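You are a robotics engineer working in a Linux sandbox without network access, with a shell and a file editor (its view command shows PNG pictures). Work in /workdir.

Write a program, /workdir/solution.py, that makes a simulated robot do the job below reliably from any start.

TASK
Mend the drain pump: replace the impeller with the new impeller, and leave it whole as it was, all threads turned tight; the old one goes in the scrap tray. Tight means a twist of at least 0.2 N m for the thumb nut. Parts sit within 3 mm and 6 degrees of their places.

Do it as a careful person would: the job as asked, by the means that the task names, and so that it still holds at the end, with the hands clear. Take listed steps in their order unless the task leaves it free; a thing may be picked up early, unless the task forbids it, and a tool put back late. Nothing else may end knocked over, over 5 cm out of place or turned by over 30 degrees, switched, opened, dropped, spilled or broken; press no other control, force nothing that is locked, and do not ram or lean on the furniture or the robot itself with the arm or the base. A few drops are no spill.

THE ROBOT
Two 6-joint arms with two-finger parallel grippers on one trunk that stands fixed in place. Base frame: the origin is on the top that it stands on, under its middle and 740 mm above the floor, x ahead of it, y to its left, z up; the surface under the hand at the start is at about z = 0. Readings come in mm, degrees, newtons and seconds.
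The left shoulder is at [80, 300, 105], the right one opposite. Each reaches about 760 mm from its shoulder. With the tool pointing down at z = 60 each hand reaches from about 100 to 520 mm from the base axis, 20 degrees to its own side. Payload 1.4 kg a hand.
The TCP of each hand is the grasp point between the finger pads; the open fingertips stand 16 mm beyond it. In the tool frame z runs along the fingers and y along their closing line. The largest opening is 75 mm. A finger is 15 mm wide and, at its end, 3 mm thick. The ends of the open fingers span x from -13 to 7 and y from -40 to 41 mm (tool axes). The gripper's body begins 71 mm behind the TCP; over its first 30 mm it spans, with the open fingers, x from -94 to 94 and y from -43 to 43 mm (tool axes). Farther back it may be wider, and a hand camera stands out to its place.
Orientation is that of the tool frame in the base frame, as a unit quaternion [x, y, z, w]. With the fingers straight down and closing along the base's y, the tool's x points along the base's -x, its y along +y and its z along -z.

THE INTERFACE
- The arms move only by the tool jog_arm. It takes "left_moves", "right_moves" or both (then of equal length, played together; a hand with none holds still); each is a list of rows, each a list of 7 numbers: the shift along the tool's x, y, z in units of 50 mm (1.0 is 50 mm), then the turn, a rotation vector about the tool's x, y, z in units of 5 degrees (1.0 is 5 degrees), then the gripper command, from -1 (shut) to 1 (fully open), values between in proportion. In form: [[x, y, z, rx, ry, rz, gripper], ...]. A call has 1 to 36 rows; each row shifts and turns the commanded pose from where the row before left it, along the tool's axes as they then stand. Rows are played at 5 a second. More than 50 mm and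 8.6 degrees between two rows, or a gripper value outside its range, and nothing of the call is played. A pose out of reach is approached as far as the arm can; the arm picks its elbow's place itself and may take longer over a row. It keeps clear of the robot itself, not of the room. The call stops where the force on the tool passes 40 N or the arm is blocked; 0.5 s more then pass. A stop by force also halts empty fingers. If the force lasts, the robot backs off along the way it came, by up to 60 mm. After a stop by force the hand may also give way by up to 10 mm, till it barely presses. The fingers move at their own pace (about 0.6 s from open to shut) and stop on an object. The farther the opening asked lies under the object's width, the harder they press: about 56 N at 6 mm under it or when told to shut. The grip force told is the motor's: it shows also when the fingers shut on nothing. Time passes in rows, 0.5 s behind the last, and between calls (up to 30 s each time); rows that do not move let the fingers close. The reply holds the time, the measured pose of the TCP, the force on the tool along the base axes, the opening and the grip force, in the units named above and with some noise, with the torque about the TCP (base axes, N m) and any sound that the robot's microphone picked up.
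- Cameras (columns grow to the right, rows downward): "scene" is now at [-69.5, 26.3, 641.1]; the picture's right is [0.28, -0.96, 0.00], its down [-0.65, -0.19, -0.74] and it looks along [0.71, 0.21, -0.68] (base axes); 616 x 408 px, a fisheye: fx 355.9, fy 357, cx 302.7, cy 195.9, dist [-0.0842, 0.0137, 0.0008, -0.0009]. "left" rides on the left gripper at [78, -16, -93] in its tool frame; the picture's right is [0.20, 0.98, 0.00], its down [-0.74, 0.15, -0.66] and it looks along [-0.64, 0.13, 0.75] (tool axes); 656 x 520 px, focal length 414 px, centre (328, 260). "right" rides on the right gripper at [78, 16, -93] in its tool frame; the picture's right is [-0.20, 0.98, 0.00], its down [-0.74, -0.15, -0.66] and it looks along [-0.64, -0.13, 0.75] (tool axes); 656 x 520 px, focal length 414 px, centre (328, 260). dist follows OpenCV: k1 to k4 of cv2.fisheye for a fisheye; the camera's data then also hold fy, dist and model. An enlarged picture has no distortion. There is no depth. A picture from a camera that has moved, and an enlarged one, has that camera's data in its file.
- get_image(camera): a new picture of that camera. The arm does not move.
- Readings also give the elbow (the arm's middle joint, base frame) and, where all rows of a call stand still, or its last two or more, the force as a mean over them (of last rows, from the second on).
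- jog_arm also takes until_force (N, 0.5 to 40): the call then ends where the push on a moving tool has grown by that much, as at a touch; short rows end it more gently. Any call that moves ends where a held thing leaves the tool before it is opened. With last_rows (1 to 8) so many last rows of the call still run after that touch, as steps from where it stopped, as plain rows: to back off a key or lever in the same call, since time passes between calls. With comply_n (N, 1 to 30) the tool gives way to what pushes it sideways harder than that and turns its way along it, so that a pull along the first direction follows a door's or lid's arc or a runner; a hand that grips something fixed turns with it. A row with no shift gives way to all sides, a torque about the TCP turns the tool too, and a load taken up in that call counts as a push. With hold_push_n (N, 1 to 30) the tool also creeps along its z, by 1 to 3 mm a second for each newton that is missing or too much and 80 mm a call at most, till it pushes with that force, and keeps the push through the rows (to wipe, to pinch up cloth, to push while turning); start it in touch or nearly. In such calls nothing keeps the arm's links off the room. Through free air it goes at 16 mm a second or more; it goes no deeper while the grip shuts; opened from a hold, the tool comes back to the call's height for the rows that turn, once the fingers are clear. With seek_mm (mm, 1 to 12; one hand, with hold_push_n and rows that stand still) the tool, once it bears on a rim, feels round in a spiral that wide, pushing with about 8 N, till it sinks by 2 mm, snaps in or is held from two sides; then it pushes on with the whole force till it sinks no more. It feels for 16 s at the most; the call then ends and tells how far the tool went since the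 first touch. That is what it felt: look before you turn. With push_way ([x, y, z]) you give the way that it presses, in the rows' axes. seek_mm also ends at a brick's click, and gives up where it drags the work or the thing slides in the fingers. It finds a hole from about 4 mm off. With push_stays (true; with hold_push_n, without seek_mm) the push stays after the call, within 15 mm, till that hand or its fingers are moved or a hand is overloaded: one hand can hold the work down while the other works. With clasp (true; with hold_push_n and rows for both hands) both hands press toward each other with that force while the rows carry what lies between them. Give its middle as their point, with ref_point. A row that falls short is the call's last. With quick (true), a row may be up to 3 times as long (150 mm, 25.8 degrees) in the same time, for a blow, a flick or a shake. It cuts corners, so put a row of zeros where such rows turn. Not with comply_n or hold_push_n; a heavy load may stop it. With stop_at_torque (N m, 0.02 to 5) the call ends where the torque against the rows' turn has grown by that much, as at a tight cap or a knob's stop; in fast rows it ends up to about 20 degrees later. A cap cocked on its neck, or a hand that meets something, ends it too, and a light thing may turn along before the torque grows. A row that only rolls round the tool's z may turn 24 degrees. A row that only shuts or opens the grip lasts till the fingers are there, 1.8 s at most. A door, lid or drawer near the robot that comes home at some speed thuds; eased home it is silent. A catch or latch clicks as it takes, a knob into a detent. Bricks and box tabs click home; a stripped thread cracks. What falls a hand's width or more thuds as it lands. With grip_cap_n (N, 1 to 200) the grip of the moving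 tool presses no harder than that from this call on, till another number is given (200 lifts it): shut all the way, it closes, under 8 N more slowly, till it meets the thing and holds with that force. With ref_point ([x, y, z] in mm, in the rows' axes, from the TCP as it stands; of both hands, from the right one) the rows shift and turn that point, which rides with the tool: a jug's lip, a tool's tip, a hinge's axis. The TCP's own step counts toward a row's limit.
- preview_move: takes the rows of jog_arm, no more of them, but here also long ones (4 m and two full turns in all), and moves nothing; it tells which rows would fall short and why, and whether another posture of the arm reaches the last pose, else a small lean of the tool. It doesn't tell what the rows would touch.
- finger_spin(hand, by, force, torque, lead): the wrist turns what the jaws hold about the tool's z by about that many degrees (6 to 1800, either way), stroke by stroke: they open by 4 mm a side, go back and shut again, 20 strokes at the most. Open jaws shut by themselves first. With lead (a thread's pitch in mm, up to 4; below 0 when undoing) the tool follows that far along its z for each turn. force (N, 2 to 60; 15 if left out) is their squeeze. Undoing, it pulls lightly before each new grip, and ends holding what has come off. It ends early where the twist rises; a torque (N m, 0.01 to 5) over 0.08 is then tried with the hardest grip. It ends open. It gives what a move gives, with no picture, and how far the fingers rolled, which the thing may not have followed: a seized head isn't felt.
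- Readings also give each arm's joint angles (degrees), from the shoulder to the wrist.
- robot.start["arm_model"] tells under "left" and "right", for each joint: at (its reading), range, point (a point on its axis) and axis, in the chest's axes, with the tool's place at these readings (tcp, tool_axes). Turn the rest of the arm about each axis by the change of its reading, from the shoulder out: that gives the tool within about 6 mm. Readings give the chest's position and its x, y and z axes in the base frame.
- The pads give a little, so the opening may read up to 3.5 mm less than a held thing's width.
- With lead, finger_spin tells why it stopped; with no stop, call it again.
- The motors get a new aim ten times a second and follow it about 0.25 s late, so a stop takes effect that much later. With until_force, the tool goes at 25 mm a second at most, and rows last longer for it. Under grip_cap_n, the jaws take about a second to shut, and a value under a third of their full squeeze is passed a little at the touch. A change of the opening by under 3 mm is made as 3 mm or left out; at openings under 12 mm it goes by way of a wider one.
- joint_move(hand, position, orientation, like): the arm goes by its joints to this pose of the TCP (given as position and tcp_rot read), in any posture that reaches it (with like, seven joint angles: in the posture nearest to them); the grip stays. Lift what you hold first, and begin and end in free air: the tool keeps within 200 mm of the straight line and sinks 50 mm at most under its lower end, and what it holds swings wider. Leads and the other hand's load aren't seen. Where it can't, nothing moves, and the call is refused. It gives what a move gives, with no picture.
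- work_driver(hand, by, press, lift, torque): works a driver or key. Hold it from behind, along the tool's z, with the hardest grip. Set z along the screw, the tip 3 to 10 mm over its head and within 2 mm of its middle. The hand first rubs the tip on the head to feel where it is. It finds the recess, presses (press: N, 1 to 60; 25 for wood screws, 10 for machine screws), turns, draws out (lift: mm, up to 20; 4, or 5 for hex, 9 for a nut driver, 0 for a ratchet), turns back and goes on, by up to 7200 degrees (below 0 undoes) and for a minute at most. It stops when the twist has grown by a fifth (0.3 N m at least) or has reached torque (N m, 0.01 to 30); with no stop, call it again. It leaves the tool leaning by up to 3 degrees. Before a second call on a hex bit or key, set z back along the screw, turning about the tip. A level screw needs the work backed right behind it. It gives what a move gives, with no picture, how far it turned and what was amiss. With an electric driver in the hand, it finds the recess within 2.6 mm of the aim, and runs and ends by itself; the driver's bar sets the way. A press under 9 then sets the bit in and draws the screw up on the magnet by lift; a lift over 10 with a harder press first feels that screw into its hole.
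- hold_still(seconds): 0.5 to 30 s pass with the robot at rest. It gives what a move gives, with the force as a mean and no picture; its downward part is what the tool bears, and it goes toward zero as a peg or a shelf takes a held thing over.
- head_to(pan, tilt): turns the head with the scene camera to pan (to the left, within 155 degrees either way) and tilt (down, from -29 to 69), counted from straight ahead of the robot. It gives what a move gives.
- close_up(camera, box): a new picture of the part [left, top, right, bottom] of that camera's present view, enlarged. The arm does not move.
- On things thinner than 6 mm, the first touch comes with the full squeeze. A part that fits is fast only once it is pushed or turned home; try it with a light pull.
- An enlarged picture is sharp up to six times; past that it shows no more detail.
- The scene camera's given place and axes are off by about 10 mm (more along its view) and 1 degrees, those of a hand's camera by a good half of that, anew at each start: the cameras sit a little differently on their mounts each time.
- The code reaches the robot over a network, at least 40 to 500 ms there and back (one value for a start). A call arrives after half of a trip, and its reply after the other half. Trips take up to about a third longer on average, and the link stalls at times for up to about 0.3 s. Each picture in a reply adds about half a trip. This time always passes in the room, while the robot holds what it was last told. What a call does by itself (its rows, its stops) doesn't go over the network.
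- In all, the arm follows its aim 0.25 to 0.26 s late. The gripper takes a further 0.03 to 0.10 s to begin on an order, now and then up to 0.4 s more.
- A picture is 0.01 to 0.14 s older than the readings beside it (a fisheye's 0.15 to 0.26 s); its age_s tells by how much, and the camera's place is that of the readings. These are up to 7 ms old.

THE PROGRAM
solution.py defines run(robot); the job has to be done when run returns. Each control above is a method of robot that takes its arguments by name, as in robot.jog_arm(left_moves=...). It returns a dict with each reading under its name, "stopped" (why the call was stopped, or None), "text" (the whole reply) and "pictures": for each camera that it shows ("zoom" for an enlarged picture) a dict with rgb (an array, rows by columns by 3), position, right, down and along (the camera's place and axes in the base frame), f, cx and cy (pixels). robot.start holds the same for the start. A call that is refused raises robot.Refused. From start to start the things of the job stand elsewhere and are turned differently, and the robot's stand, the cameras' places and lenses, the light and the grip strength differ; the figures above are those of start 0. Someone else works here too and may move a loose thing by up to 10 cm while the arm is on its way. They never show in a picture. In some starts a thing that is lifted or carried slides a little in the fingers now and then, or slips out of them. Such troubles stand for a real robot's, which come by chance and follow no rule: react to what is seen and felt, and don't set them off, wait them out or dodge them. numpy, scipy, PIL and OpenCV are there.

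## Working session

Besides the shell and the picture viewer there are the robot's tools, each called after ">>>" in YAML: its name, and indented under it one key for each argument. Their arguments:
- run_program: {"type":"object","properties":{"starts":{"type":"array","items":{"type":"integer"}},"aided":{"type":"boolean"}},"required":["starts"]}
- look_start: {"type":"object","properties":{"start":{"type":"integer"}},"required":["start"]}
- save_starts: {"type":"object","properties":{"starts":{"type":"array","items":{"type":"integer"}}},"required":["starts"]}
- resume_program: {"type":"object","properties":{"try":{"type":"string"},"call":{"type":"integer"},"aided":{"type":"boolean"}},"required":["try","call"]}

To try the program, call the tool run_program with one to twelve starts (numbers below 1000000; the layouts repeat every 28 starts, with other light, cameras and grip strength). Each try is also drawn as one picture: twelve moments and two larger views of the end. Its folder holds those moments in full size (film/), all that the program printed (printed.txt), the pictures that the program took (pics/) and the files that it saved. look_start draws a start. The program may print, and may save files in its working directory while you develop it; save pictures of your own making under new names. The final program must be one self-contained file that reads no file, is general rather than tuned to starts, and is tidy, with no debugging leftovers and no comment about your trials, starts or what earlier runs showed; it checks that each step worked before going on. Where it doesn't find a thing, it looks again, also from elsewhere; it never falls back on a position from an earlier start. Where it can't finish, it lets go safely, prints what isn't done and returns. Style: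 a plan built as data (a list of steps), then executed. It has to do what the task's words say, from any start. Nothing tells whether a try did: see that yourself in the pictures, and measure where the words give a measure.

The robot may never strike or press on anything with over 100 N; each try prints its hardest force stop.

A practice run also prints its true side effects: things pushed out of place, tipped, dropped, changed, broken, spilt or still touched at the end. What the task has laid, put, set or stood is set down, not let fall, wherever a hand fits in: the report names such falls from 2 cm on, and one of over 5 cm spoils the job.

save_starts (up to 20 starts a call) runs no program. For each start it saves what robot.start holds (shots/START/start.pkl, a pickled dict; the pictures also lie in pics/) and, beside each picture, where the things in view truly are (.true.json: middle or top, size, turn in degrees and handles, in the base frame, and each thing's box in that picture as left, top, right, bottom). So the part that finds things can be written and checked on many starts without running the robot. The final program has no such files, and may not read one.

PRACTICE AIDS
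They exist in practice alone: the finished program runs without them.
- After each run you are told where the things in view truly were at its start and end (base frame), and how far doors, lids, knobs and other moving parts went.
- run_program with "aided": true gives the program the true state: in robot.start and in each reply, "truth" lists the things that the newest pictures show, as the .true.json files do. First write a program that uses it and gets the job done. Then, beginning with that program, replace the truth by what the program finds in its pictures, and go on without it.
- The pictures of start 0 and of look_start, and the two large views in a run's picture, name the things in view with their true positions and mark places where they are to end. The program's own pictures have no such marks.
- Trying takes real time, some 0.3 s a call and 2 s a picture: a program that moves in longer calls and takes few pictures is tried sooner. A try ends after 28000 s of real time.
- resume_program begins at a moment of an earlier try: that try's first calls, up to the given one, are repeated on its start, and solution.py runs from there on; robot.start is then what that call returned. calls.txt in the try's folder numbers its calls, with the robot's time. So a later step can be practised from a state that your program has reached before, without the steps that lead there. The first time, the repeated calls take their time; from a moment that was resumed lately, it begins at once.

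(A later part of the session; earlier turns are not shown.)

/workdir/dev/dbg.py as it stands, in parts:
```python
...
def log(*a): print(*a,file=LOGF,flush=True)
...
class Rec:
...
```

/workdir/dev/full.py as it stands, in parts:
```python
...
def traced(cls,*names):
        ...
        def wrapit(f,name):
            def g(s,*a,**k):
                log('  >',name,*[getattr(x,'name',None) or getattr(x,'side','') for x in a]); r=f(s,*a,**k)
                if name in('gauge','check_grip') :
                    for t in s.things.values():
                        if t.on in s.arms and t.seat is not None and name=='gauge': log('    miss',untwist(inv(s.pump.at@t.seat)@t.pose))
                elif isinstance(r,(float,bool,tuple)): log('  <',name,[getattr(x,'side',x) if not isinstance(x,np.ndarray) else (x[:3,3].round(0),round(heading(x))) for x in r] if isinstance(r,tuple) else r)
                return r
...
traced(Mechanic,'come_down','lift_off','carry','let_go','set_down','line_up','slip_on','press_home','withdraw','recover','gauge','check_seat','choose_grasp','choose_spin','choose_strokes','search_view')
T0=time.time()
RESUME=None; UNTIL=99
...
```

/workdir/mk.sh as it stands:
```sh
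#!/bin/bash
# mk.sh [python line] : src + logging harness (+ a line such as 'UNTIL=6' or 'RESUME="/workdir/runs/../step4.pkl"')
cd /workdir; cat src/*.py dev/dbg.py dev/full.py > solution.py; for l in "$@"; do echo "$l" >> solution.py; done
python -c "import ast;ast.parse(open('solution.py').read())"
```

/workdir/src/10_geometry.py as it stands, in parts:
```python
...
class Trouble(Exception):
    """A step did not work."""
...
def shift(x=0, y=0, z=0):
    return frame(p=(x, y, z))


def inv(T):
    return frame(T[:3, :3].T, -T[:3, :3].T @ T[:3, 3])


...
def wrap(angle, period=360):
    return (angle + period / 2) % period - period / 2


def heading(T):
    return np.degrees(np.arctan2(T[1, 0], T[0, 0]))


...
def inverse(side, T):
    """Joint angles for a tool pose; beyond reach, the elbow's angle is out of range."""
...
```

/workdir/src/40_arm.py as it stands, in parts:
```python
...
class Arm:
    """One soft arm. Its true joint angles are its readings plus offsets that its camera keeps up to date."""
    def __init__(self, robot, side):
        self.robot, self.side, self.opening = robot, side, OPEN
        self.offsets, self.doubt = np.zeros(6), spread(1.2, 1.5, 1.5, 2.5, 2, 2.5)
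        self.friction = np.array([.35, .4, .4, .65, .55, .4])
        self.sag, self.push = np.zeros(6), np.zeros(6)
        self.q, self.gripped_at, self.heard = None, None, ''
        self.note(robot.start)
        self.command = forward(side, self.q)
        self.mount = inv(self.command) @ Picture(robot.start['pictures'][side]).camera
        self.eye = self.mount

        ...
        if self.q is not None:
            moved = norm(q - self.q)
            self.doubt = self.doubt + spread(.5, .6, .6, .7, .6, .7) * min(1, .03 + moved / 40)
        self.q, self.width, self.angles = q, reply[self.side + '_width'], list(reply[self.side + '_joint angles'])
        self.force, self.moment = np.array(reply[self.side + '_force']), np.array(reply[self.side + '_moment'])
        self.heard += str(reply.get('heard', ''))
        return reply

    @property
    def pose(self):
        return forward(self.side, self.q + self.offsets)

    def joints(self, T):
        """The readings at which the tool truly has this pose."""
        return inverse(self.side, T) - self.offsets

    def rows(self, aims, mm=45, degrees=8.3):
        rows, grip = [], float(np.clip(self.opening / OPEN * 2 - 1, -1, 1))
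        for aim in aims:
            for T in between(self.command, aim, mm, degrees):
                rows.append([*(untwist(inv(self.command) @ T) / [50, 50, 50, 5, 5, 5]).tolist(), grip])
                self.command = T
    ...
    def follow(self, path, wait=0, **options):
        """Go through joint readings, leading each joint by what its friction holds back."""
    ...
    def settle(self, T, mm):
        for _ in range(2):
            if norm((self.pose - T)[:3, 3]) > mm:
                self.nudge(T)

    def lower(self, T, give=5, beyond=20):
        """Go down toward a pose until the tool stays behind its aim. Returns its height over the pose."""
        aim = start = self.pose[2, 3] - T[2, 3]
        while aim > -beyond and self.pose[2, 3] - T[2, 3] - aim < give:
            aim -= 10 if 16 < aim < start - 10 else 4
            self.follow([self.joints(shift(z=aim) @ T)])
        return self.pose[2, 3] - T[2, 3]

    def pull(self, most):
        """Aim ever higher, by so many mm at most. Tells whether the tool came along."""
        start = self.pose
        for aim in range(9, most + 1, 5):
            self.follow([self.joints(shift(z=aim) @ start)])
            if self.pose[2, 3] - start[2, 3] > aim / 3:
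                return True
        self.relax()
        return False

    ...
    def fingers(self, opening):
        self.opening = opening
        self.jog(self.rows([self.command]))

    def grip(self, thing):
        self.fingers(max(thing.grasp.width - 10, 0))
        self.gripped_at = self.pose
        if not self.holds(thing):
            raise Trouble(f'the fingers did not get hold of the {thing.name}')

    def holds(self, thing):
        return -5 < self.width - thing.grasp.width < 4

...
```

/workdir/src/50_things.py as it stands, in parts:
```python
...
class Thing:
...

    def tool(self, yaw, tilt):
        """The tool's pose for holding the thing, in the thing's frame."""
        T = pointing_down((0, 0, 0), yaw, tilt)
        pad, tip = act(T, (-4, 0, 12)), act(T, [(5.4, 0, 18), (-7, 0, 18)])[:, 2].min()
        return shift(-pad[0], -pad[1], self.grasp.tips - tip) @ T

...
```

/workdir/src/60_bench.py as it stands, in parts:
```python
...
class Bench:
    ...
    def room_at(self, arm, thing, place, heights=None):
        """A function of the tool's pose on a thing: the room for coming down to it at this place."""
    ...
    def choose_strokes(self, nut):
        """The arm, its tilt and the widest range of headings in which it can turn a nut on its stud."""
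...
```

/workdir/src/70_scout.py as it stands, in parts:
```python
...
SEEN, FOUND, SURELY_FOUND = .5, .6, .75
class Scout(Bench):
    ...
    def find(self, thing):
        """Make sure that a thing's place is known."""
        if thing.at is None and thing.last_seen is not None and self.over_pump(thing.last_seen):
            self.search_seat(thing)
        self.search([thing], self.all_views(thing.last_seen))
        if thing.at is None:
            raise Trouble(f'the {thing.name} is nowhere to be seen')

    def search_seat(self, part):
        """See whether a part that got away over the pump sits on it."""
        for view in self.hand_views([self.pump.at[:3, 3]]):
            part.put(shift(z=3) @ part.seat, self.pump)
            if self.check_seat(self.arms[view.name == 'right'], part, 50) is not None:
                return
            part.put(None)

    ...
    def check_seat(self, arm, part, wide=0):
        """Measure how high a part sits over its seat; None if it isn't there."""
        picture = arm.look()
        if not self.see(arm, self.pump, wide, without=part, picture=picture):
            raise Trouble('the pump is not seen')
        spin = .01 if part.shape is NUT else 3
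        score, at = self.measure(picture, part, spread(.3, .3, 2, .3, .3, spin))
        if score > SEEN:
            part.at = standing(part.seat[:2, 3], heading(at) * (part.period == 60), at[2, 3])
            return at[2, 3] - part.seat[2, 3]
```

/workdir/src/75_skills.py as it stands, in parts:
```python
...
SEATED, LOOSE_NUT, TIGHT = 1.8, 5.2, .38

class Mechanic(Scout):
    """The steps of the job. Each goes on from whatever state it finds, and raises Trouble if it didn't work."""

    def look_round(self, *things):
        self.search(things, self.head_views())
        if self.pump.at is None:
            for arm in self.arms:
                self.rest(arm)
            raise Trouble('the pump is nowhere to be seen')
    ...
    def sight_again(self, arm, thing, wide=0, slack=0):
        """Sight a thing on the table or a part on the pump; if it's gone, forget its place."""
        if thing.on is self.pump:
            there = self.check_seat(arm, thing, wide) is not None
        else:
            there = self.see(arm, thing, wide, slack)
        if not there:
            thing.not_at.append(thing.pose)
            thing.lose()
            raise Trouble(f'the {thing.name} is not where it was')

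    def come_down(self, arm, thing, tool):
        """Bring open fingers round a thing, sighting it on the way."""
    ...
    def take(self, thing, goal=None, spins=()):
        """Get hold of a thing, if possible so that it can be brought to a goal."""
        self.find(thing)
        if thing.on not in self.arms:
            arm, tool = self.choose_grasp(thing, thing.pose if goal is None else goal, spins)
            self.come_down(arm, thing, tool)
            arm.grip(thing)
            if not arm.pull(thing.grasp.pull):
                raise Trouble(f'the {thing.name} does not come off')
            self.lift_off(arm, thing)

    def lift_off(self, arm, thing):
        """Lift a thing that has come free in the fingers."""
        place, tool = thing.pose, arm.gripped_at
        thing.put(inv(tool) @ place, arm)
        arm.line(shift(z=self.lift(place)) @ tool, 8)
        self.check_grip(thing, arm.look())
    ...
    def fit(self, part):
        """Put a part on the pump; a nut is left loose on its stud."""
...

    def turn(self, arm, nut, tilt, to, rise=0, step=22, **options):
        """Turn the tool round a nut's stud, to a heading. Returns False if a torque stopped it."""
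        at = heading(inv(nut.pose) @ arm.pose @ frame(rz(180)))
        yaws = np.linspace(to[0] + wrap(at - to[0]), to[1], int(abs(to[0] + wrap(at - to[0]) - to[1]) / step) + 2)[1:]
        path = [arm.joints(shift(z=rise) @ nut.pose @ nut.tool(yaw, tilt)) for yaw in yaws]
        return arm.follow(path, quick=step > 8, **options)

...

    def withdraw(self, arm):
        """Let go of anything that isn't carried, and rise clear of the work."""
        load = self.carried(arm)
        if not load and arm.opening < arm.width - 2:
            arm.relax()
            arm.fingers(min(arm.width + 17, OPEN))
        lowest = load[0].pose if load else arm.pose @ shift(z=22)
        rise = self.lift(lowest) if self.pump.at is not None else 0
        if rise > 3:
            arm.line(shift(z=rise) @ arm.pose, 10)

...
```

```bash
cd /workdir; cut -c1-250 runs/025_start0/log.txt | head -70
```

```text
==== STEP 0 look round pump, scrap tray, leaflet, new impeller at call 0 t0.0 wall 0
#1 head_to {'pan': 0, 'tilt': 60}
#2 get_image {'camera': 'scene'}
  > search_view pump scene 
#3 close_up {'camera': 'scene', 'box': [168, 94, 337, 263]}
   fit 3.1 examine score 0.95 n 323 moved [ 38.15  12.5   -5.33   0.85   0.06 -15.  ] sd [0.32 1.07 1.69 0.32 0.19 0.31] 4.0s
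   fit 3.1 examine score 0.88 n 837 moved [-0.44  3.09 -4.91  1.03  0.14 -0.03] sd [0.12 0.31 0.66 0.11 0.07 0.1 ] 3.7s
  > search_view scrap tray scene 
#4 close_up {'camera': 'scene', 'box': [356, 133, 491, 268]}
   fit 4.1 examine score 0.79 n 88 moved [-9.34 19.71 12.16  0.25  0.46 74.47] sd [3.13 0.74 5.42 1.24 1.94 0.69] 1.4s
   fit 4.1 examine score 0.80 n 167 moved [  1.75   1.98 -23.08   0.65  -0.29  -0.14] sd [1.09 0.32 1.34 0.85 1.12 0.35] 1.3s
  > search_view leaflet scene 
#5 close_up {'camera': 'scene', 'box': [84, 0, 462, 378]}
   fit 5.1 examine score 0.89 n 229 moved [ 41.87 -32.01  -3.4    1.76   1.03  -9.15] sd [2.16 2.62 1.61 0.96 1.01 1.72] 0.8s
   fit 5.1 examine score 0.85 n 329 moved [-1.24 11.94 -8.28  3.81  0.35 -1.47] sd [0.67 1.   0.69 0.48 0.37 0.52] 0.8s
  > search_view new impeller scene 
#6 close_up {'camera': 'scene', 'box': [330, 215, 412, 297]}
   fit 6.1 examine score 0.82 n 262 moved [ 1.63  0.22 -1.82  0.28  0.46 11.3 ] sd [0.3  1.23 2.88 0.46 0.45 0.27] 1.3s
   fit 6.1 examine score 0.82 n 262 moved [ 0.15  0.74 -1.83  0.33  0.43  0.  ] sd [0.3  1.23 2.88 0.46 0.45 0.27] 0.9s
   BELIEF [('pump', [257.0, 49.0, 0.0], -91), ('scrap tra', [270.9, -249.1, 0.0], -52), ('leaflet', [434.9, 15.2, 0.0], -94), ('new impel', [134.9, -128.5, 0.0], -109), ('old impel', [257.0, 49.0, 64.0], -91), ('volute', [257.0, 49.0, 65.0], -91), ('
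   offsets [array([0., 0., 0., 0., 0., 0.]), array([0., 0., 0., 0., 0., 0.])]
   TRUTH [('pump volute', [250.0, 44.0, 80.0], -90.0, 0), ('lint chamber', [250.0, 57.0, 112.0], -90.0, 0), ('new impeller', [130.0, -131.0, 12.0], -48.0, 0), ('thumb nut', [250.0, 96.0, 132.0], -90.0, 0), ('thumb nut', [250.0, 4.0, 132.0], -90.0, 0)
==== STEP 1 get bearings at call 6 t0.0 wall 33
#7 t21.4 jog_ar l n13 [155.3, 465.6, 151.3] F [4.0, 2.7, 3.0] [-0.05, 0.0, -0.02] w 75.0 0.1 
#8 t24.8 jog_ar r n13 [155.3, -464.7, 149.9] F [2.6, -2.3, 1.8] [0.03, 0.01, -0.05] w 75.0 0.1 
#9 get_image {'camera': 'left'}
   fit 9.1 find_eye score 1.00 n 128 moved [-6.19  2.82  5.12 -0.62 -0.3   0.18] sd [0.19 0.19 0.4  0.18 0.25 0.31] 0.2s
#10 t32.6 jog_ar l n32 [257.7, 258.1, 140.6] F [1.7, 1.8, 1.4] [0.02, -0.03, 0.03] w 75.0 0.1 
#11 get_image {'camera': 'left'}
   fit 11.1 sight score 0.83 n 384 moved [ 8.18  0.62  0.99  1.5  -1.01  2.35] sd [0.72 0.18 0.64 0.17 0.36 0.23] 2.2s
#12 get_image {'camera': 'right'}
   fit 12.1 find_eye score 0.87 n 128 moved [ 0.93 -0.8   2.3  -0.04  0.09  0.09] sd [0.19 0.2  0.46 0.18 0.22 0.33] 0.2s
#13 t43.1 jog_ar l n32 [155.1, 466.6, 150.9] F [2.4, 1.0, 2.1] [-0.06, 0.01, -0.06] w 75.0 0.0 
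#14 t50.7 jog_ar r n34 [302.4, -155.5, 139.0] F [-1.1, -1.4, 0.6] [-0.06, 0.04, -0.02] w 75.0 0.1 
#15 get_image {'camera': 'right'}
   fit 15.1 sight score 0.84 n 432 moved [-7.13 -0.24 -1.22 -1.87  0.03 -3.74] sd [0.63 0.26 0.33 0.14 0.23 0.23] 2.8s
   BELIEF [('pump', [247.8, 50.1, 0.0], -89), ('scrap tra', [261.7, -247.9, 0.0], -52), ('leaflet', [425.7, 16.4, 0.0], -94), ('new impel', [125.7, -127.4, 0.0], -109), ('old impel', [247.8, 50.1, 64.0], -89), ('volute', [247.8, 50.1, 65.0], -89), ('
   offsets [array([-0.12,  0.01, -0.57,  2.23,  0.55,  0.34]), array([-0.26, -0.38, -0.34,  0.24,  0.55, -2.96])]
   TRUTH [('seal ring', [250.0, 50.0, 62.0], -90.0, 0), ('pump volute', [250.0, 44.0, 80.0], -90.0, 0), ('lint chamber', [250.0, 57.0, 112.0], -90.0, 0), ('new impeller', [130.0, -131.0, 12.0], -48.0, 0), ('thumb nut', [250.0, 96.0, 132.0], -90.0, 0)
==== STEP 2 find scrap tray at call 15 t50.7 wall 76
   BELIEF [('pump', [247.8, 50.1, 0.0], -89), ('scrap tra', [261.7, -247.9, 0.0], -52), ('leaflet', [425.7, 16.4, 0.0], -94), ('new impel', [125.7, -127.4, 0.0], -109), ('old impel', [247.8, 50.1, 64.0], -89), ('volute', [247.8, 50.1, 65.0], -89), ('
   offsets [array([-0.12,  0.01, -0.57,  2.23,  0.55,  0.34]), array([-0.26, -0.38, -0.34,  0.24,  0.55, -2.96])]
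   TRUTH [('seal ring', [250.0, 50.0, 62.0], -90.0, 0), ('pump volute', [250.0, 44.0, 80.0], -90.0, 0), ('lint chamber', [250.0, 57.0, 112.0], -90.0, 0), ('new impeller', [130.0, -131.0, 12.0], -48.0, 0), ('thumb nut', [250.0, 96.0, 132.0], -90.0, 0)
==== STEP 3 find new impeller at call 15 t50.7 wall 76
   BELIEF [('pump', [247.8, 50.1, 0.0], -89), ('scrap tra', [261.7, -247.9, 0.0], -52), ('leaflet', [425.7, 16.4, 0.0], -94), ('new impel', [125.7, -127.4, 0.0], -109), ('old impel', [247.8, 50.1, 64.0], -89), ('volute', [247.8, 50.1, 65.0], -89), ('
   offsets [array([-0.12,  0.01, -0.57,  2.23,  0.55,  0.34]), array([-0.26, -0.38, -0.34,  0.24,  0.55, -2.96])]
   TRUTH [('seal ring', [250.0, 50.0, 62.0], -90.0, 0), ('pump volute', [250.0, 44.0, 80.0], -90.0, 0), ('lint chamber', [250.0, 57.0, 112.0], -90.0, 0), ('new impeller', [130.0, -131.0, 12.0], -48.0, 0), ('thumb nut', [250.0, 96.0, 132.0], -90.0, 0)
==== STEP 4 unscrew first thumb nut at call 15 t50.7 wall 76
  > choose_strokes first thumb nut
  < choose_strokes ['left', 10, np.float64(-63.35228932311373), np.float64(146.64771067688628)]
  > come_down left first thumb nut 
#16 t61.7 jog_ar r n34 [153.7, -465.3, 149.6] F [1.4, -1.5, 2.5] [0.05, -0.06, 0.06] w 75.0 0.1 
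#17 t69.7 jog_ar l n36 [302.8, 198.9, 170.1] F [-0.2, 1.8, -0.6] [0.01, -0.04, 0.02] w 42.0 0.1 
#18 t70.9 jog_ar l n2 [295.7, 175.4, 169.0] F [-2.4, 2.5, -2.9] [-0.04, -0.05, 0.06] w 42.0 0.0 
  > gauge left 
#19 get_image {'camera': 'left'}
   fit 19.1 sight score 0.86 n 447 moved [ 1.92 -2.71  0.15 -0.29 -0.03  0.84] sd [0.34 0.28 0.37 0.13 0.16 0.19] 2.9s
#20 t76.0 jog_ar l n5 [252.5, 86.5, 170.0] F [-2.0, 3.7, -4.4] [-0.03, -0.08, 0.04] w 42.0 0.1 
  > check_seat left first thumb nut 
#21 get_image {'camera': 'left'}
   fit 21.1 sight score 0.78 n 544 moved [ 0.22 -1.63  1.32 -0.18 -0.3  -0.07] sd [0.25 0.19 0.26 0.11 0.12 0.14] 3.6s
   fit 21.2 measure score 0.87 n 112 moved [-0.01 -0.03 -0.29  0.01  0.01 -0.  ] sd [0.19 0.24 0.35 0.29 0.29 0.01] 0.1s
  < check_seat -0.28700412783732077
!! unscrew first thumb nut: the first thumb nut has to be taken another way
  > recover
  > withdraw left
  > withdraw right
  > choose_strokes first thumb nut
  < choose_strokes ['left', 10, np.float64(-63.35228932311373), np.float64(146.64771067688628)]
  > come_down left first thumb nut 
```

```bash
cd /workdir; cat > /tmp/ed.py <<'E'
def sub(p,a,b):
    p='/workdir/src/'+p if '/' not in p else p
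    s=open(p).read(); assert s.count(a)==1,(p,a,s.count(a)); open(p,'w').write(s.replace(a,b))
def cut(p,a,b,new):
    p='/workdir/src/'+p if '/' not in p else p
    s=open(p).read(); assert s.count(a)==1,(p,a,s.count(a)); i=s.index(a); j=s.index(b,i+1); open(p,'w').write(s[:i]+new+s[j:])
E
cp /tmp/ed.py dev/ed.py; PYTHONPATH=dev python - <<'E'
from ed import *
cut('75_skills.py','    def turn(self, arm, nut','    def withdraw(self','''    def reach_nut(self, nut):
        """Bring open fingers round a nut on its stud."""
        strokes = Strokes(nut, *self.choose_strokes(nut))
        room = self.room_at(strokes.arm, nut, nut.pose)
        tools = [nut.tool(yaw, strokes.tilt) for yaw in np.linspace(strokes.first, strokes.last, 9)]
        self.come_down(strokes.arm, nut, max(tools, key=room))
        return strokes

    def regrip(self, strokes, yaw):
        """Open, turn back to a heading and measure the nut."""
        strokes.arm.opening = strokes.nut.grasp.opening
        strokes.turn(yaw, wait=3)
        self.sight_again(strokes.arm, strokes.nut)
        strokes.arm.grip(strokes.nut)

    def unscrew(self, nut):
        self.find(nut)
        if nut.on is self.pump:
            strokes = self.reach_nut(nut)
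            arm = strokes.arm
            for _ in range(strokes.most):
                self.regrip(strokes, strokes.first)
                strokes.turn(strokes.last, 1)
                tool = arm.pose
                if nut.rise > LOOSE_NUT - 1.9 and arm.holds(nut) and arm.pull(9):
                    nut.at = shift(z=LOOSE_NUT) @ nut.seat
                    return self.lift_off(arm, nut, tool)
            raise Trouble(f'the {nut.name} does not come off')

    def run_down(self, nut):
        self.fit(nut)
        strokes = self.reach_nut(nut)
        for _ in range(strokes.most):
            self.regrip(strokes, strokes.last)
            if not strokes.turn(strokes.first, -2, stop_at_torque=.35) and nut.rise < SEATED:
                return self.withdraw(strokes.arm)
        raise Trouble(f'the {nut.name} does not run down its stud')

    def tighten(self, nut):
        strokes = self.reach_nut(nut)
        strokes.turn(strokes.last)
        idle = list(strokes.twists())
        for _ in range(4):
            self.regrip(strokes, strokes.last)
            felt = []
            for free, loaded in zip(idle, strokes.twists()):
                felt.append(loaded - free)
                if len(felt) > 2 and np.mean(felt[-3:]) > TIGHT and nut.rise < SEATED:
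                    return self.withdraw(strokes.arm)
        raise Trouble(f'the {nut.name} does not get tight')

''')
sub('75_skills.py','class Mechanic(Scout):','''class Strokes:
    """An arm's turns round a nut, between a first and a last heading; toward the last one undoes it."""

    def __init__(self, nut, arm, tilt, first, last):
        self.nut, self.arm, self.tilt, self.first, self.last = nut, arm, tilt, first, last
        self.most = int(10 * 360 / (last - first))

    def turn(self, to, rise=0, step=22, **options):
        """Turn the tool to a heading. Returns False if a torque stopped it."""
        arm, nut, middle = self.arm, self.nut, (self.first + self.last) / 2
        now = middle + wrap(heading(inv(nut.pose) @ arm.pose) - 180 - middle)
        yaws = np.linspace(now, to, int(abs(to - now) / step) + 2)[1:]
        path = [arm.joints(shift(z=rise) @ nut.pose @ nut.tool(yaw, self.tilt)) for yaw in yaws]
        return arm.follow(path, quick=True, **options)

    def twists(self):
        """Go through a tightening stroke in small steps, and read the twist after each."""
        for yaw in np.arange(self.last - 7.5, self.first, -7.5):
            self.turn(yaw)
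            yield self.arm.moment[2]


class Mechanic(Scout):''')
sub('75_skills.py','''            arm.grip(thing)
            if not arm.pull(thing.grasp.pull):
                raise Trouble(f'the {thing.name} does not come off')
            self.lift_off(arm, thing)

    def lift_off(self, arm, thing):
        """Lift a thing that has come free in the fingers."""
        place, tool = thing.pose, arm.gripped_at
''','''            arm.grip(thing)
            tool = arm.pose
            if not arm.pull(thing.grasp.pull):
                raise Trouble(f'the {thing.name} does not come off')
            self.lift_off(arm, thing, tool)

    def lift_off(self, arm, thing, tool):
        """Lift a thing that was gripped with the tool at this pose, and has come free."""
        place = thing.pose
''')
sub('75_skills.py',"def turn(self, to, rise=0, step=22, **options):","def turn(self, to, rise=0, **options):")
sub('75_skills.py',"int(abs(to - now) / step)","int(abs(to - now) / 22)")
sub('40_arm.py',"        self.gripped_at = self.pose\n","")
sub('40_arm.py',"self.q, self.gripped_at, self.heard = None, None, ''","self.q, self.heard = None, ''")
sub('50_things.py','''    def tool(self, yaw''','''    @property
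    def rise(self):
        """How high a part on the pump sits over its seat."""
        return self.at[2, 3] - self.seat[2, 3]

    def tool(self, yaw''')
sub('70_scout.py','''        """Measure how high a part sits over its seat; None if it isn't there."""''','''        """Measure how a part sits on the pump. Tells whether it is there."""''')
sub('70_scout.py','''            return at[2, 3] - part.seat[2, 3]
''','''        return score > SEEN
''')
sub('70_scout.py',"part, 50) is not None:","part, 50):")
sub('75_skills.py',"self.check_seat(arm, thing, wide) is not None","self.check_seat(arm, thing, wide)")
sub('/workdir/dev/full.py',"                elif isinstance(r,(float","                elif name=='check_seat': log('  < seat',r,round(a[1].rise,2),[(t['centre'],t['yaw']) for t in s.robot.truth or [] if t['name'][-3:]==a[1].name[-3:] and t['centre'][2]>50])\n                elif isinstance(r,(float")
E
./mk.sh UNTIL=6
```

```text
(no output)
```

>>> run_program:
  starts: [0]
  aided: true

```text
start 0: the program ran to its end; ended at 205 s after 94 calls; force stops 0; side effects: none; picture: runs/026_start0/film.png
truly, at the start (base frame, mm): pump volute middle [250.0, 44.0, 80.0], turned -90.0 degrees; lint chamber middle [250.0, 57.0, 112.0], turned -90.0 degrees; new impeller middle [130.0, -131.0, 12.0], turned -48.0 degrees; thumb nut middle [250.0, 96.0, 132.0], turned -90.0 degrees; thumb nut middle [250.0, 4.0, 132.0], turned -90.0 degrees; scrap top [269.0, -249.0, 4.0], turned -51.0 degrees; scrap tray middle [269.0, -249.0, 11.0], turned -51.0 degrees; pump leaflet middle [521.0, 12.0, 133.0], turned -94.0 degrees
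truly, at the end (base frame, mm): seal ring middle [250.0, 50.0, 63.0], turned -90.0 degrees; pump volute middle [250.0, 44.0, 80.0], turned -90.0 degrees; lint chamber middle [250.0, 57.0, 112.0], turned -90.0 degrees; new impeller middle [130.0, -131.0, 12.0], turned -48.0 degrees; thumb nut middle [111.0, 78.0, 8.0], turned -52.0 degrees; scrap top [269.0, -249.0, 4.0], turned -51.0 degrees; scrap tray middle [269.0, -249.0, 11.0], turned -51.0 degrees; pump leaflet middle [521.0, 12.0, 133.0], turned -94.0 degrees
```

```bash
cd /workdir; sed -n '/STEP 4/,$p' runs/026_start0/log.txt | grep -v get_image | cut -c1-200 | awk 'NR<45 || NR>95' | head -90
```

```text
==== STEP 4 unscrew first thumb nut at call 15 t52.0 wall 72
  > choose_strokes first thumb nut
  < choose_strokes ['left', 10, np.float64(-63.52682684602754), np.float64(146.47317315397245)]
  > come_down left first thumb nut 
#16 t62.9 jog_ar r n34 [153.6, -464.7, 148.7] F [1.6, -1.5, 3.8] [0.11, -0.03, 0.07] w 75.0 0.1 
#17 t66.2 jog_ar l n12 [316.0, 315.8, 200.1] F [-4.9, 2.0, -5.2] [-0.09, 0.01, -0.08] w 42.0 0.1 
#18 t68.5 jog_ar l n8 [281.8, 146.1, 176.0] F [-4.5, 5.2, -6.4] [-0.14, -0.06, -0.05] w 42.0 0.0 
  > gauge left 
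   fit 19.1 sight score 0.87 n 232 moved [2.03 3.2  0.81 0.18 0.01 1.23] sd [0.47 0.36 0.45 0.09 0.17 0.22] 2.4s
#20 t72.7 jog_ar l n3 [244.7, 93.2, 171.6] F [-2.3, 4.4, -5.2] [-0.1, -0.06, -0.07] w 42.0 0.1 
  > check_seat left first thumb nut 
   fit 21.1 sight score 0.89 n 471 moved [ 0.07 -0.87  1.1   0.12 -0.15 -0.13] sd [0.16 0.19 0.24 0.11 0.09 0.12] 3.2s
   fit 21.2 measure score 0.88 n 109 moved [-0.09  0.03  0.3   0.   -0.01  0.  ] sd [0.14 0.28 0.35 0.29 0.29 0.01] 0.1s
  < seat True 0.3 [([250.0, 96.0, 132.0], -90.0), ([250.0, 4.0, 132.0], -90.0)]
#22 t78.0 jog_ar l n4 [244.3, 90.6, 147.3] F [3.0, -1.7, 1.6] [0.08, 0.03, 0.0] w 42.0 0.0 
  > check_seat left first thumb nut 
   fit 23.1 sight score 0.86 n 523 moved [ 1.38 -0.17  0.56  0.02 -0.27 -0.05] sd [0.13 0.19 0.18 0.1  0.07 0.11] 0.6s
   fit 23.2 measure score 0.77 n 124 moved [-0.04  0.05 -0.09 -0.05  0.02 -0.  ] sd [0.13 0.27 0.29 0.29 0.29 0.01] 0.1s
  < seat True 0.21 [([250.0, 96.0, 132.0], -90.0), ([250.0, 4.0, 132.0], -90.0)]
#24 t81.8 jog_ar l n9 [255.2, 93.2, 146.7] F [-3.9, 5.1, -5.1] [-0.12, -0.03, 0.11] w 42.0 0.2 {'quick': True}
  > check_seat left first thumb nut 
   fit 25.1 sight score 0.72 n 556 moved [-1.92 -4.83  0.02 -0.53  0.19 -0.11] sd [0.26 0.19 0.26 0.11 0.12 0.15] 0.6s
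   fit 25.2 measure score 0.89 n 131 moved [-0.03  0.04 -0.72 -0.04 -0.02  0.  ] sd [0.18 0.24 0.27 0.29 0.29 0.01] 0.1s
  < seat True -0.51 [([250.0, 96.0, 132.0], -90.0), ([250.0, 4.0, 132.0], -90.0)]
#26 t84.3 jog_ar l n1 [254.6, 94.4, 146.2] F [-2.0, 2.3, 0.8] [-0.2, -0.06, 0.06] w 24.8 54.8 
#27 t87.0 jog_ar l n10 [243.7, 82.8, 147.2] F [-0.6, 0.9, 0.1] [0.17, 0.13, -0.11] w 24.8 55.2 {'quick': True}
#28 t90.6 jog_ar l n13 [251.0, 94.8, 147.3] F [-0.1, 0.6, -1.9] [-0.11, -0.01, 0.11] w 41.9 0.1 {'quick': True}
  > check_seat left first thumb nut 
   fit 29.1 sight score 0.73 n 572 moved [-0.5  -0.3  -0.4  -0.07  0.09 -0.23] sd [0.26 0.18 0.23 0.11 0.12 0.14] 0.6s
   fit 29.2 measure score 0.83 n 128 moved [-0.06 -0.01  0.63 -0.02 -0.01 -0.  ] sd [0.19 0.23 0.27 0.29 0.29 0.01] 0.1s
  < seat True 0.11 [([250.0, 96.0, 133.0], 120.0), ([250.0, 4.0, 132.0], -90.0)]
#30 t93.0 jog_ar l n1 [251.9, 94.0, 147.3] F [-3.1, 1.4, 0.6] [-0.2, -0.15, -0.03] w 24.8 50.4 
#31 t95.8 jog_ar l n10 [245.5, 85.4, 147.7] F [-2.3, 3.2, -2.4] [0.08, -0.12, -0.12] w 24.8 50.5 {'quick': True}
#32 t99.3 jog_ar l n13 [249.7, 95.7, 147.2] F [-4.4, 5.4, -5.1] [-0.16, 0.0, 0.09] w 41.9 0.1 {'quick': True}
  > check_seat left first thumb nut 
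   fit 33.1 sight score 0.74 n 561 moved [-0.63 -0.06 -0.38  0.    0.03  0.09] sd [0.27 0.18 0.24 0.11 0.12 0.14] 0.6s
   fit 33.2 measure score 0.85 n 125 moved [-0.06 -0.    0.53 -0.03 -0.03 -0.  ] sd [0.19 0.24 0.27 0.29 0.29 0.01] 0.1s
  < seat True 0.64 [([250.0, 96.0, 134.0], -29.0), ([250.0, 4.0, 132.0], -90.0)]
#34 t101.6 jog_ar l n1 [251.2, 93.3, 147.8] F [-2.7, 2.4, -1.1] [-0.26, -0.12, -0.03] w 24.8 50.0 
#35 t104.4 jog_ar l n10 [245.6, 85.6, 148.7] F [1.2, 0.5, 0.2] [0.29, 0.25, -0.12] w 24.8 50.2 {'quick': True}
#36 t107.9 jog_ar l n13 [250.3, 95.9, 147.2] F [-2.6, 1.6, -2.4] [-0.06, -0.15, 0.07] w 41.9 0.0 {'quick': True}
  > check_seat left first thumb nut 
   fit 37.1 sight score 0.76 n 557 moved [ 0.83  0.25  0.41  0.   -0.06  0.11] sd [0.26 0.18 0.23 0.1  0.11 0.14] 0.6s
   fit 37.2 measure score 0.88 n 126 moved [-0.09 -0.    0.53 -0.03 -0.05 -0.  ] sd [0.19 0.23 0.27 0.29 0.29 0.01] 0.1s
#70 t174.7 jog_ar l n13 [251.6, 95.3, 152.5] F [-3.6, 3.4, -4.7] [-0.09, 0.04, 0.12] w 42.4 0.1 {'quick': True}
  > check_seat left first thumb nut 
   fit 71.1 sight score 0.74 n 567 moved [-0.09 -0.46  0.14 -0.08  0.05 -0.03] sd [0.28 0.19 0.24 0.11 0.12 0.16] 0.6s
   fit 71.2 measure score 0.85 n 123 moved [-0.01  0.01  0.4  -0.04 -0.02 -0.  ] sd [0.19 0.24 0.27 0.29 0.29 0.01] 0.1s
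  < seat True 5.2 [([250.0, 96.0, 138.0], -141.0), ([250.0, 4.0, 132.0], -90.0)]
#72 t177.0 jog_ar l n1 [252.6, 94.4, 152.5] F [-3.4, 1.0, 0.5] [-0.15, -0.01, 0.01] w 24.4 50.7 
#73 t179.8 jog_ar l n10 [245.1, 84.6, 154.3] F [0.3, -0.2, 0.2] [0.03, -0.13, -0.05] w 24.3 50.2 {'quick': True}
#74 t180.8 jog_ar l n1 [245.2, 86.9, 163.0] F [-4.9, 3.9, -5.6] [-0.08, -0.08, 0.06] w 24.3 49.9 
  > lift_off left first thumb nut 
#75 t181.9 jog_ar l n2 [245.1, 85.5, 173.9] F [-1.5, 3.6, -4.2] [0.0, -0.06, -0.02] w 24.3 50.6 
   fit 76.1 measure score 0.81 n 88 moved [-0.81  2.2   1.35 -0.27 -0.09 -0.  ] sd [0.61 0.33 0.55 0.64 0.6  0.01] 0.1s
   fit 76.2 measure score 0.81 n 88 moved [-1.64  2.54  0.67 -0.37  0.46  0.  ] sd [1.36 0.71 1.13 1.75 1.52 0.03] 0.4s
   BELIEF [('pump', [247.4, 50.8, 0.0], -89), ('scrap tra', [261.3, -247.2, 0.0], -52), ('leaflet', [425.2, 17.0, 0.0], -94), ('new impel', [125.3, -126.7, 0.0], -109), ('old impel', [247.4, 50.8, 64.
   offsets [array([-0.48,  0.46, -0.7 ,  1.85,  0.77, -0.74]), array([-0.1 , -0.3 , -0.39,  0.15,  0.57, -2.83])]
   TRUTH [('seal ring', [250.0, 50.0, 63.0], -90.0, 0), ('pump volute', [250.0, 44.0, 80.0], -90.0, 0), ('lint chamber', [250.0, 57.0, 112.0], -90.0, 0), ('new impeller', [130.0, -131.0, 12.0], -48.0,
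==== STEP 5 set aside first thumb nut at call 76 t181.9 wall 261
  > choose_spin first thumb nut  
  < choose_spin [np.float64(24.12508728633155), (array([110.,  70.,   0.]), 150)]
  > carry first thumb nut 
#77 t184.4 jog_ar l n3 [200.3, 89.0, 189.3] F [-0.7, -0.2, -1.9] [0.05, -0.01, 0.09] w 24.3 50.1 
#78 t188.5 jog_ar l n16 [101.3, 72.5, 79.5] F [2.9, 0.2, 1.1] [0.05, 0.03, -0.02] w 24.3 50.3 
   fit 79.1 measure score 0.91 n 89 moved [-0.23  0.08 -0.18  0.02 -0.15 -0.  ] sd [0.58 0.32 0.53 0.62 0.57 0.01] 0.0s
   fit 79.2 measure score 0.91 n 90 moved [-0.64  0.39 -0.6   0.66 -0.21 -0.  ] sd [1.18 0.61 0.98 1.5  1.25 0.03] 0.4s
  > set_down first thumb nut 
#80 t190.3 jog_ar l n1 [102.9, 72.7, 77.1] F [-0.1, -0.8, 3.4] [0.1, 0.09, 0.02] w 24.3 50.0 
#81 t191.3 jog_ar l n1 [101.0, 73.0, 74.7] F [0.8, 2.5, 0.3] [0.09, 0.01, -0.04] w 24.3 50.5 
#82 t192.2 jog_ar l n1 [103.2, 73.2, 70.6] F [-0.5, -2.9, 2.5] [0.11, 0.05, 0.03] w 24.3 50.7 
#83 t193.2 jog_ar l n1 [100.9, 73.8, 60.4] F [0.3, -0.9, 2.6] [0.13, -0.04, 0.02] w 24.3 49.9 
#84 t194.3 jog_ar l n1 [103.0, 73.6, 50.6] F [-1.5, -0.2, 2.3] [0.09, 0.0, 0.04] w 24.3 50.3 
#85 t195.2 jog_ar l n1 [101.6, 73.6, 40.8] F [-0.1, -1.1, 3.0] [0.11, 0.02, -0.06] w 24.3 50.6 
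#86 t196.2 jog_ar l n1 [102.2, 74.6, 36.2] F [0.2, 2.5, 0.1] [-0.02, 0.08, -0.06] w 24.3 50.0 
#87 t197.2 jog_ar l n1 [102.1, 73.9, 32.0] F [-1.1, -1.0, 3.5] [0.14, -0.08, 0.06] w 24.3 50.3 
#88 t198.3 jog_ar l n1 [102.0, 74.1, 27.9] F [0.2, 4.3, 1.0] [-0.01, -0.05, -0.07] w 24.3 50.0 
#89 t199.3 jog_ar l n1 [101.9, 73.1, 24.1] F [-0.9, 2.7, 0.7] [-0.01, -0.06, 0.0] w 24.3 50.0 
#90 t200.2 jog_ar l n1 [101.4, 72.8, 23.1] F [1.2, 0.1, 6.6] [0.07, -0.02, -0.03] w 24.4 50.2 
  > let_go first thumb nut 
#91 t201.2 jog_ar l n1 [100.2, 73.2, 23.6] F [2.5, -1.6, -0.6] [-0.09, 0.03, -0.04] w 24.3 50.2 
#92 t202.3 jog_ar l n1 [100.3, 73.0, 24.1] F [1.4, -2.1, 0.0] [0.01, -0.02, -0.01] w 42.3 0.0 
#93 t204.1 jog_ar l n5 [100.4, 75.9, 79.0] F [1.1, 0.7, -2.2] [-0.12, -0.01, -0.02] w 42.3 0.1 
   fit 94.1 sight score 0.95 n 93 moved [-0.04  0.03 -0.23  0.05  0.1  -0.02] sd [0.91 0.47 1.3  0.79 0.78 1.93] 0.4s
   BELIEF [('pump', [247.4, 50.8, 0.0], -89), ('scrap tra', [261.3, -247.2, 0.0], -52), ('leaflet', [425.2, 17.0, 0.0], -94), ('new impel', [125.3, -126.7, 0.0], -109), ('old impel', [247.4, 50.8, 64.
   offsets [array([-0.51,  0.53, -0.82,  1.99,  0.73, -0.74]), array([-0.1 , -0.3 , -0.39,  0.15,  0.57, -2.83])]
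   TRUTH [('seal ring', [250.0, 50.0, 63.0], -90.0, 0), ('pump volute', [250.0, 44.0, 80.0], -90.0, 0), ('lint chamber', [250.0, 57.0, 112.0], -90.0, 0), ('new impeller', [130.0, -131.0, 12.0], -48.0,
END at call 94
```

```bash
cd /workdir; PYTHONPATH=dev python - <<'E'
from ed import *
cut('40_arm.py','    def lower(self, T','    def pull(self','''    def lower(self, T, beyond=20):
        """Go down toward a pose until the tool stays behind its aim. Returns its height over the pose."""
        aim, lags = self.pose[2, 3] - T[2, 3], [3]
        while aim > -beyond and lags[-1] < np.median(lags) + 4:
            aim -= 10 if aim > 16 and len(lags) > 3 else 4
            self.follow([self.joints(shift(z=aim) @ T)])
            lags.append(self.pose[2, 3] - T[2, 3] - aim)
        return self.pose[2, 3] - T[2, 3]

''')
sub('75_skills.py','''        strokes.arm.grip(strokes.nut)
''','''        strokes.arm.settle(strokes.nut.pose @ strokes.nut.tool(yaw, strokes.tilt), 2.5)
        strokes.arm.grip(strokes.nut)
''')
sub('/workdir/dev/full.py','T0=time.time()','''_follow=Arm.follow
def _fo(s,path,*a,**k):
    q0=s.q.copy(); r=_follow(s,path,*a,**k)
    with open('follow.pkl','ab') as F: pickle.dump(dict(n=Rec.n,side=s.side,q0=q0,path=path,q=s.q,cmd=inverse(s.side,s.command),opening=s.opening,width=s.width,opts=k,who=sys._getframe(1).f_code.co_name),F)
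    return r
Arm.follow=_fo
_sight=Arm.sight
def _si(s,picture,shape,place,*a,**k):
    o=s.offsets.copy(); fit,p=_sight(s,picture,shape,place,*a,**k)
    with open('sight.pkl','ab') as F: pickle.dump(dict(n=Rec.n,side=s.side,q=s.q,before=o,offsets=s.offsets,fit=tuple(fit),place=p,eye=s.eye,solids=len(shape),width=s.width,opening=s.opening),F)
    return fit,p
Arm.sight=_si
T0=time.time()''')
E
./mk.sh
```

```text
(no output)
```

>>> run_program:
  starts: [0,1,3]
  aided: true

```text
start 0: the program ran to its end; ended at 1300 s after 796 calls; force stops 0; side effects: none; picture: runs/027_start0/film.png
truly, at the start (base frame, mm): pump volute middle [250.0, 44.0, 80.0], turned -90.0 degrees; lint chamber middle [250.0, 57.0, 112.0], turned -90.0 degrees; new impeller middle [130.0, -131.0, 12.0], turned -48.0 degrees; thumb nut middle [250.0, 96.0, 132.0], turned -90.0 degrees; thumb nut middle [250.0, 4.0, 132.0], turned -90.0 degrees; scrap top [269.0, -249.0, 4.0], turned -51.0 degrees; scrap tray middle [269.0, -249.0, 11.0], turned -51.0 degrees; pump leaflet middle [521.0, 12.0, 133.0], turned -94.0 degrees
truly, at the end (base frame, mm): seal ring middle [250.0, 50.0, 62.0], turned -90.0 degrees; pump volute middle [250.0, 44.0, 80.0], turned -90.0 degrees; lint chamber middle [250.0, 58.0, 112.0], turned -90.0 degrees; new impeller middle [250.0, 50.0, 76.0], turned -30.0 degrees; thumb nut middle [250.0, 96.0, 132.0], turned -102.0 degrees; thumb nut middle [250.0, 4.0, 132.0], turned -45.0 degrees; impeller middle [257.0, -251.0, 16.0], turned -113.0 degrees; scrap top [269.0, -249.0, 4.0], turned -51.0 degrees; scrap tray middle [269.0, -249.0, 11.0], turned -51.0 degrees
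run down second thumb nut: the second thumb nut is not where it was
run down second thumb nut: the second thumb nut is not where it was
The pump has its new impeller and is closed tight; the old one is in the scrap tray.

start 1: the program ran to its end; ended at 1336 s after 764 calls; force stops 0; side effects: none; picture: runs/027_start1/film.png
truly, at the start (base frame, mm): seal ring middle [250.0, 50.0, 62.0], turned -90.0 degrees; pump volute middle [250.0, 44.0, 80.0], turned -90.0 degrees; lint chamber middle [250.0, 57.0, 112.0], turned -90.0 degrees; new impeller middle [84.0, 70.0, 12.0], turned -54.0 degrees; thumb nut middle [250.0, 96.0, 132.0], turned -90.0 degrees; thumb nut middle [250.0, 4.0, 132.0], turned -90.0 degrees; scrap top [252.0, -119.0, 4.0], turned -104.0 degrees; scrap tray middle [252.0, -119.0, 11.0], turned -104.0 degrees; pump leaflet middle [527.0, 80.0, 133.0], turned -80.0 degrees
truly, at the end (base frame, mm): seal ring middle [249.0, 50.0, 62.0], turned -90.0 degrees; pump volute middle [250.0, 44.0, 80.0], turned -90.0 degrees; lint chamber middle [250.0, 57.0, 112.0], turned -91.0 degrees; thumb nut middle [250.0, 96.0, 132.0], turned -67.0 degrees; thumb nut middle [250.0, 4.0, 132.0], turned -78.0 degrees; impeller middle [248.0, -118.0, 16.0], turned -162.0 degrees; scrap top [252.0, -119.0, 4.0], turned -104.0 degrees; scrap tray middle [252.0, -119.0, 11.0], turned -104.0 degrees
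fit lint chamber: the lint chamber is not where it was
The pump has its new impeller and is closed tight; the old one is in the scrap tray.

start 3: the program ran to its end; ended at 1124 s after 830 calls; force stops 0; side effects: none; picture: runs/027_start3/film.png
truly, at the start (base frame, mm): seal ring middle [250.0, 50.0, 62.0], turned -90.0 degrees; pump volute middle [250.0, 44.0, 80.0], turned -90.0 degrees; lint chamber middle [250.0, 57.0, 112.0], turned -90.0 degrees; new impeller middle [46.0, -100.0, 12.0], turned 122.0 degrees; thumb nut middle [250.0, 96.0, 132.0], turned -90.0 degrees; thumb nut middle [250.0, 4.0, 132.0], turned -90.0 degrees; scrap top [152.0, -140.0, 4.0], turned 171.0 degrees; pump leaflet middle [503.0, 146.0, 133.0], turned -94.0 degrees; scrap tray middle [152.0, -140.0, 11.0], turned 171.0 degrees
truly, at the end (base frame, mm): seal ring middle [250.0, 50.0, 62.0], turned -90.0 degrees; pump volute middle [250.0, 45.0, 80.0], turned -90.0 degrees; lint chamber middle [249.0, 57.0, 112.0], turned -90.0 degrees; new impeller middle [250.0, 50.0, 76.0], turned 151.0 degrees; thumb nut middle [250.0, 96.0, 132.0], turned -67.0 degrees; thumb nut middle [250.0, 4.0, 132.0], turned -21.0 degrees; impeller middle [148.0, -140.0, 16.0], turned -58.0 degrees; scrap top [152.0, -140.0, 4.0], turned 171.0 degrees; scrap tray middle [152.0, -140.0, 11.0], turned 171.0 degrees
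run down second thumb nut: the second thumb nut is not where it was
The pump has its new impeller and is closed tight; the old one is in the scrap tray.
```

```bash
cd /workdir; for d in runs/027_*; do echo $d; grep -E "^====|^!!|stopped|heard|REFUSED" $d/log.txt | cut -c1-170; done
```

```text
runs/027_start0
==== STEP 0 look round pump, scrap tray, leaflet, new impeller at call 0 t0.0 wall 0
==== STEP 1 get bearings at call 6 t0.0 wall 39
==== STEP 2 find scrap tray at call 15 t51.9 wall 80
==== STEP 3 find new impeller at call 15 t51.9 wall 80
==== STEP 4 unscrew first thumb nut at call 15 t51.9 wall 80
==== STEP 5 set aside first thumb nut at call 80 t187.2 wall 290
==== STEP 6 unscrew second thumb nut at call 97 t208.5 wall 323
==== STEP 7 set aside second thumb nut at call 177 t346.0 wall 534
==== STEP 8 set aside lint chamber at call 195 t367.2 wall 564
==== STEP 9 set aside volute at call 228 t416.2 wall 627
==== STEP 10 scrap old impeller, scrap tray at call 257 t460.5 wall 688
#271 t487.7 jog_ar r n1 [248.2, 41.8, 104.2] F [-1.4, -0.8, -3.5] [0.04, -0.01, -0.03] w 13.8 55.9  heard: pop
==== STEP 11 fit new impeller at call 291 t512.5 wall 763
#333 t575.7 jog_ar l n3 [244.2, 44.2, 93.5] F [1.8, -3.2, 19.8] [0.05, 0.22, 0.0] w 13.9 50.5  heard: snap
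==== STEP 12 fit volute at call 337 t580.4 wall 863
==== STEP 13 fit lint chamber at call 389 t653.0 wall 983
==== STEP 14 run down first thumb nut at call 423 t704.6 wall 1062
#519 t866.3 jog_ar l n10 [244.6, 93.6, 146.9] F [-0.3, 0.7, 0.5] [-0.04, -0.05, -0.1] w 24.3 49.9 {'quick': True, 'stop_at_torque': 0.35} stopped in row 6 (left hand): th
==== STEP 15 run down second thumb nut at call 523 t870.6 wall 1300
!! run down second thumb nut: the second thumb nut is not where it was
!! run down second thumb nut: the second thumb nut is not where it was
#699 t1181.0 jog_ar l n10 [245.0, -3.4, 145.3] F [3.2, -3.0, 2.9] [-0.05, 0.09, -0.11] w 24.3 50.2 {'quick': True, 'stop_at_torque': 0.35} stopped in row 4 (left hand): t
==== STEP 16 tighten second thumb nut at call 703 t1185.5 wall 1706
==== STEP 17 tighten first thumb nut at call 748 t1237.1 wall 1760
==== STEP 18 clear hands at call 794 t1294.1 wall 1823
!! The pump has its new impeller and is closed tight; the old one is in the scrap tray.
runs/027_start1
==== STEP 0 look round pump, scrap tray, leaflet, new impeller at call 0 t0.0 wall 0
==== STEP 1 get bearings at call 6 t0.0 wall 40
==== STEP 2 find scrap tray at call 15 t54.0 wall 81
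==== STEP 3 find new impeller at call 15 t54.0 wall 81
==== STEP 4 unscrew first thumb nut at call 15 t54.0 wall 81
==== STEP 5 set aside first thumb nut at call 88 t203.2 wall 309
==== STEP 6 unscrew second thumb nut at call 105 t225.2 wall 342
==== STEP 7 set aside second thumb nut at call 189 t389.7 wall 588
==== STEP 8 set aside lint chamber at call 207 t414.6 wall 619
==== STEP 9 set aside volute at call 241 t474.3 wall 690
==== STEP 10 scrap old impeller, scrap tray at call 271 t524.8 wall 762
#289 t555.9 jog_ar r n1 [252.7, 43.1, 127.3] F [-0.5, 0.2, -2.3] [0.13, -0.14, 0.07] w 13.7 53.3  heard: pop
==== STEP 11 fit new impeller at call 309 t582.3 wall 845
#343 t641.6 jog_ar l n3 [251.4, 58.7, 89.7] F [1.5, -1.0, 21.4] [-0.06, -0.13, -0.04] w 14.1 58.4  heard: snap
==== STEP 12 fit volute at call 347 t646.6 wall 933
==== STEP 13 fit lint chamber at call 395 t722.6 wall 1056
!! fit lint chamber: the lint chamber is not where it was
==== STEP 14 run down first thumb nut at call 444 t815.0 wall 1190
#567 t1021.1 jog_ar l n9 [247.0, 105.0, 146.3] F [1.7, -2.3, -0.5] [0.05, -0.01, -0.23] w 24.4 52.5 {'quick': True, 'stop_at_torque': 0.35} stopped in row 4 (left hand): 
==== STEP 15 run down second thumb nut at call 571 t1025.8 wall 1474
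#681 t1228.0 jog_ar l n7 [247.8, 15.5, 143.6] F [-1.2, 3.3, 0.6] [0.03, -0.08, -0.1] w 24.4 51.8 {'quick': True, 'stop_at_torque': 0.35} stopped in row 3 (left hand): the
==== STEP 16 tighten second thumb nut at call 685 t1232.8 wall 1762
==== STEP 17 tighten first thumb nut at call 723 t1281.4 wall 1818
==== STEP 18 clear hands at call 762 t1330.3 wall 1870
!! The pump has its new impeller and is closed tight; the old one is in the scrap tray.
runs/027_start3
==== STEP 0 look round pump, scrap tray, leaflet, new impeller at call 0 t0.0 wall 0
==== STEP 1 get bearings at call 7 t0.0 wall 39
==== STEP 2 find scrap tray at call 16 t49.7 wall 78
==== STEP 3 find new impeller at call 16 t49.7 wall 78
==== STEP 4 unscrew first thumb nut at call 16 t49.7 wall 78
==== STEP 5 set aside first thumb nut at call 90 t176.4 wall 280
==== STEP 6 unscrew second thumb nut at call 108 t194.5 wall 310
==== STEP 7 set aside second thumb nut at call 216 t335.2 wall 534
==== STEP 8 set aside lint chamber at call 235 t352.9 wall 560
==== STEP 9 set aside volute at call 268 t397.7 wall 622
==== STEP 10 scrap old impeller, scrap tray at call 299 t440.4 wall 680
#315 t465.9 jog_ar r n1 [250.4, 34.4, 112.9] F [4.2, 6.6, -0.7] [0.04, -0.02, 0.01] w 13.8 60.1  heard: pop
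==== STEP 11 fit new impeller at call 334 t485.7 wall 747
#375 t535.9 jog_ar r n4 [249.6, 32.9, 91.4] F [-0.9, -0.1, 19.1] [-0.04, -0.1, 0.0] w 13.8 59.6  heard: snap
==== STEP 12 fit volute at call 379 t540.0 wall 842
==== STEP 13 fit lint chamber at call 427 t602.1 wall 946
==== STEP 14 run down first thumb nut at call 463 t651.9 wall 1025
#614 t841.8 jog_ar l n9 [251.8, 106.9, 146.0] F [1.2, -2.0, 1.5] [0.08, 0.04, -0.08] w 24.7 53.4 {'quick': True, 'stop_at_torque': 0.35} stopped in row 5 (left hand): the
==== STEP 15 run down second thumb nut at call 618 t845.5 wall 1329
!! run down second thumb nut: the second thumb nut is not where it was
#747 t1042.5 jog_ar l n7 [250.0, 16.5, 146.4] F [-2.2, 6.1, 0.6] [-0.09, -0.01, -0.15] w 24.3 54.0 {'quick': True, 'stop_at_torque': 0.35} stopped in row 3 (left hand): t
==== STEP 16 tighten second thumb nut at call 751 t1046.1 wall 1603
==== STEP 17 tighten first thumb nut at call 788 t1080.3 wall 1648
==== STEP 18 clear hands at call 828 t1118.6 wall 1693
!! The pump has its new impeller and is closed tight; the old one is in the scrap tray.
```

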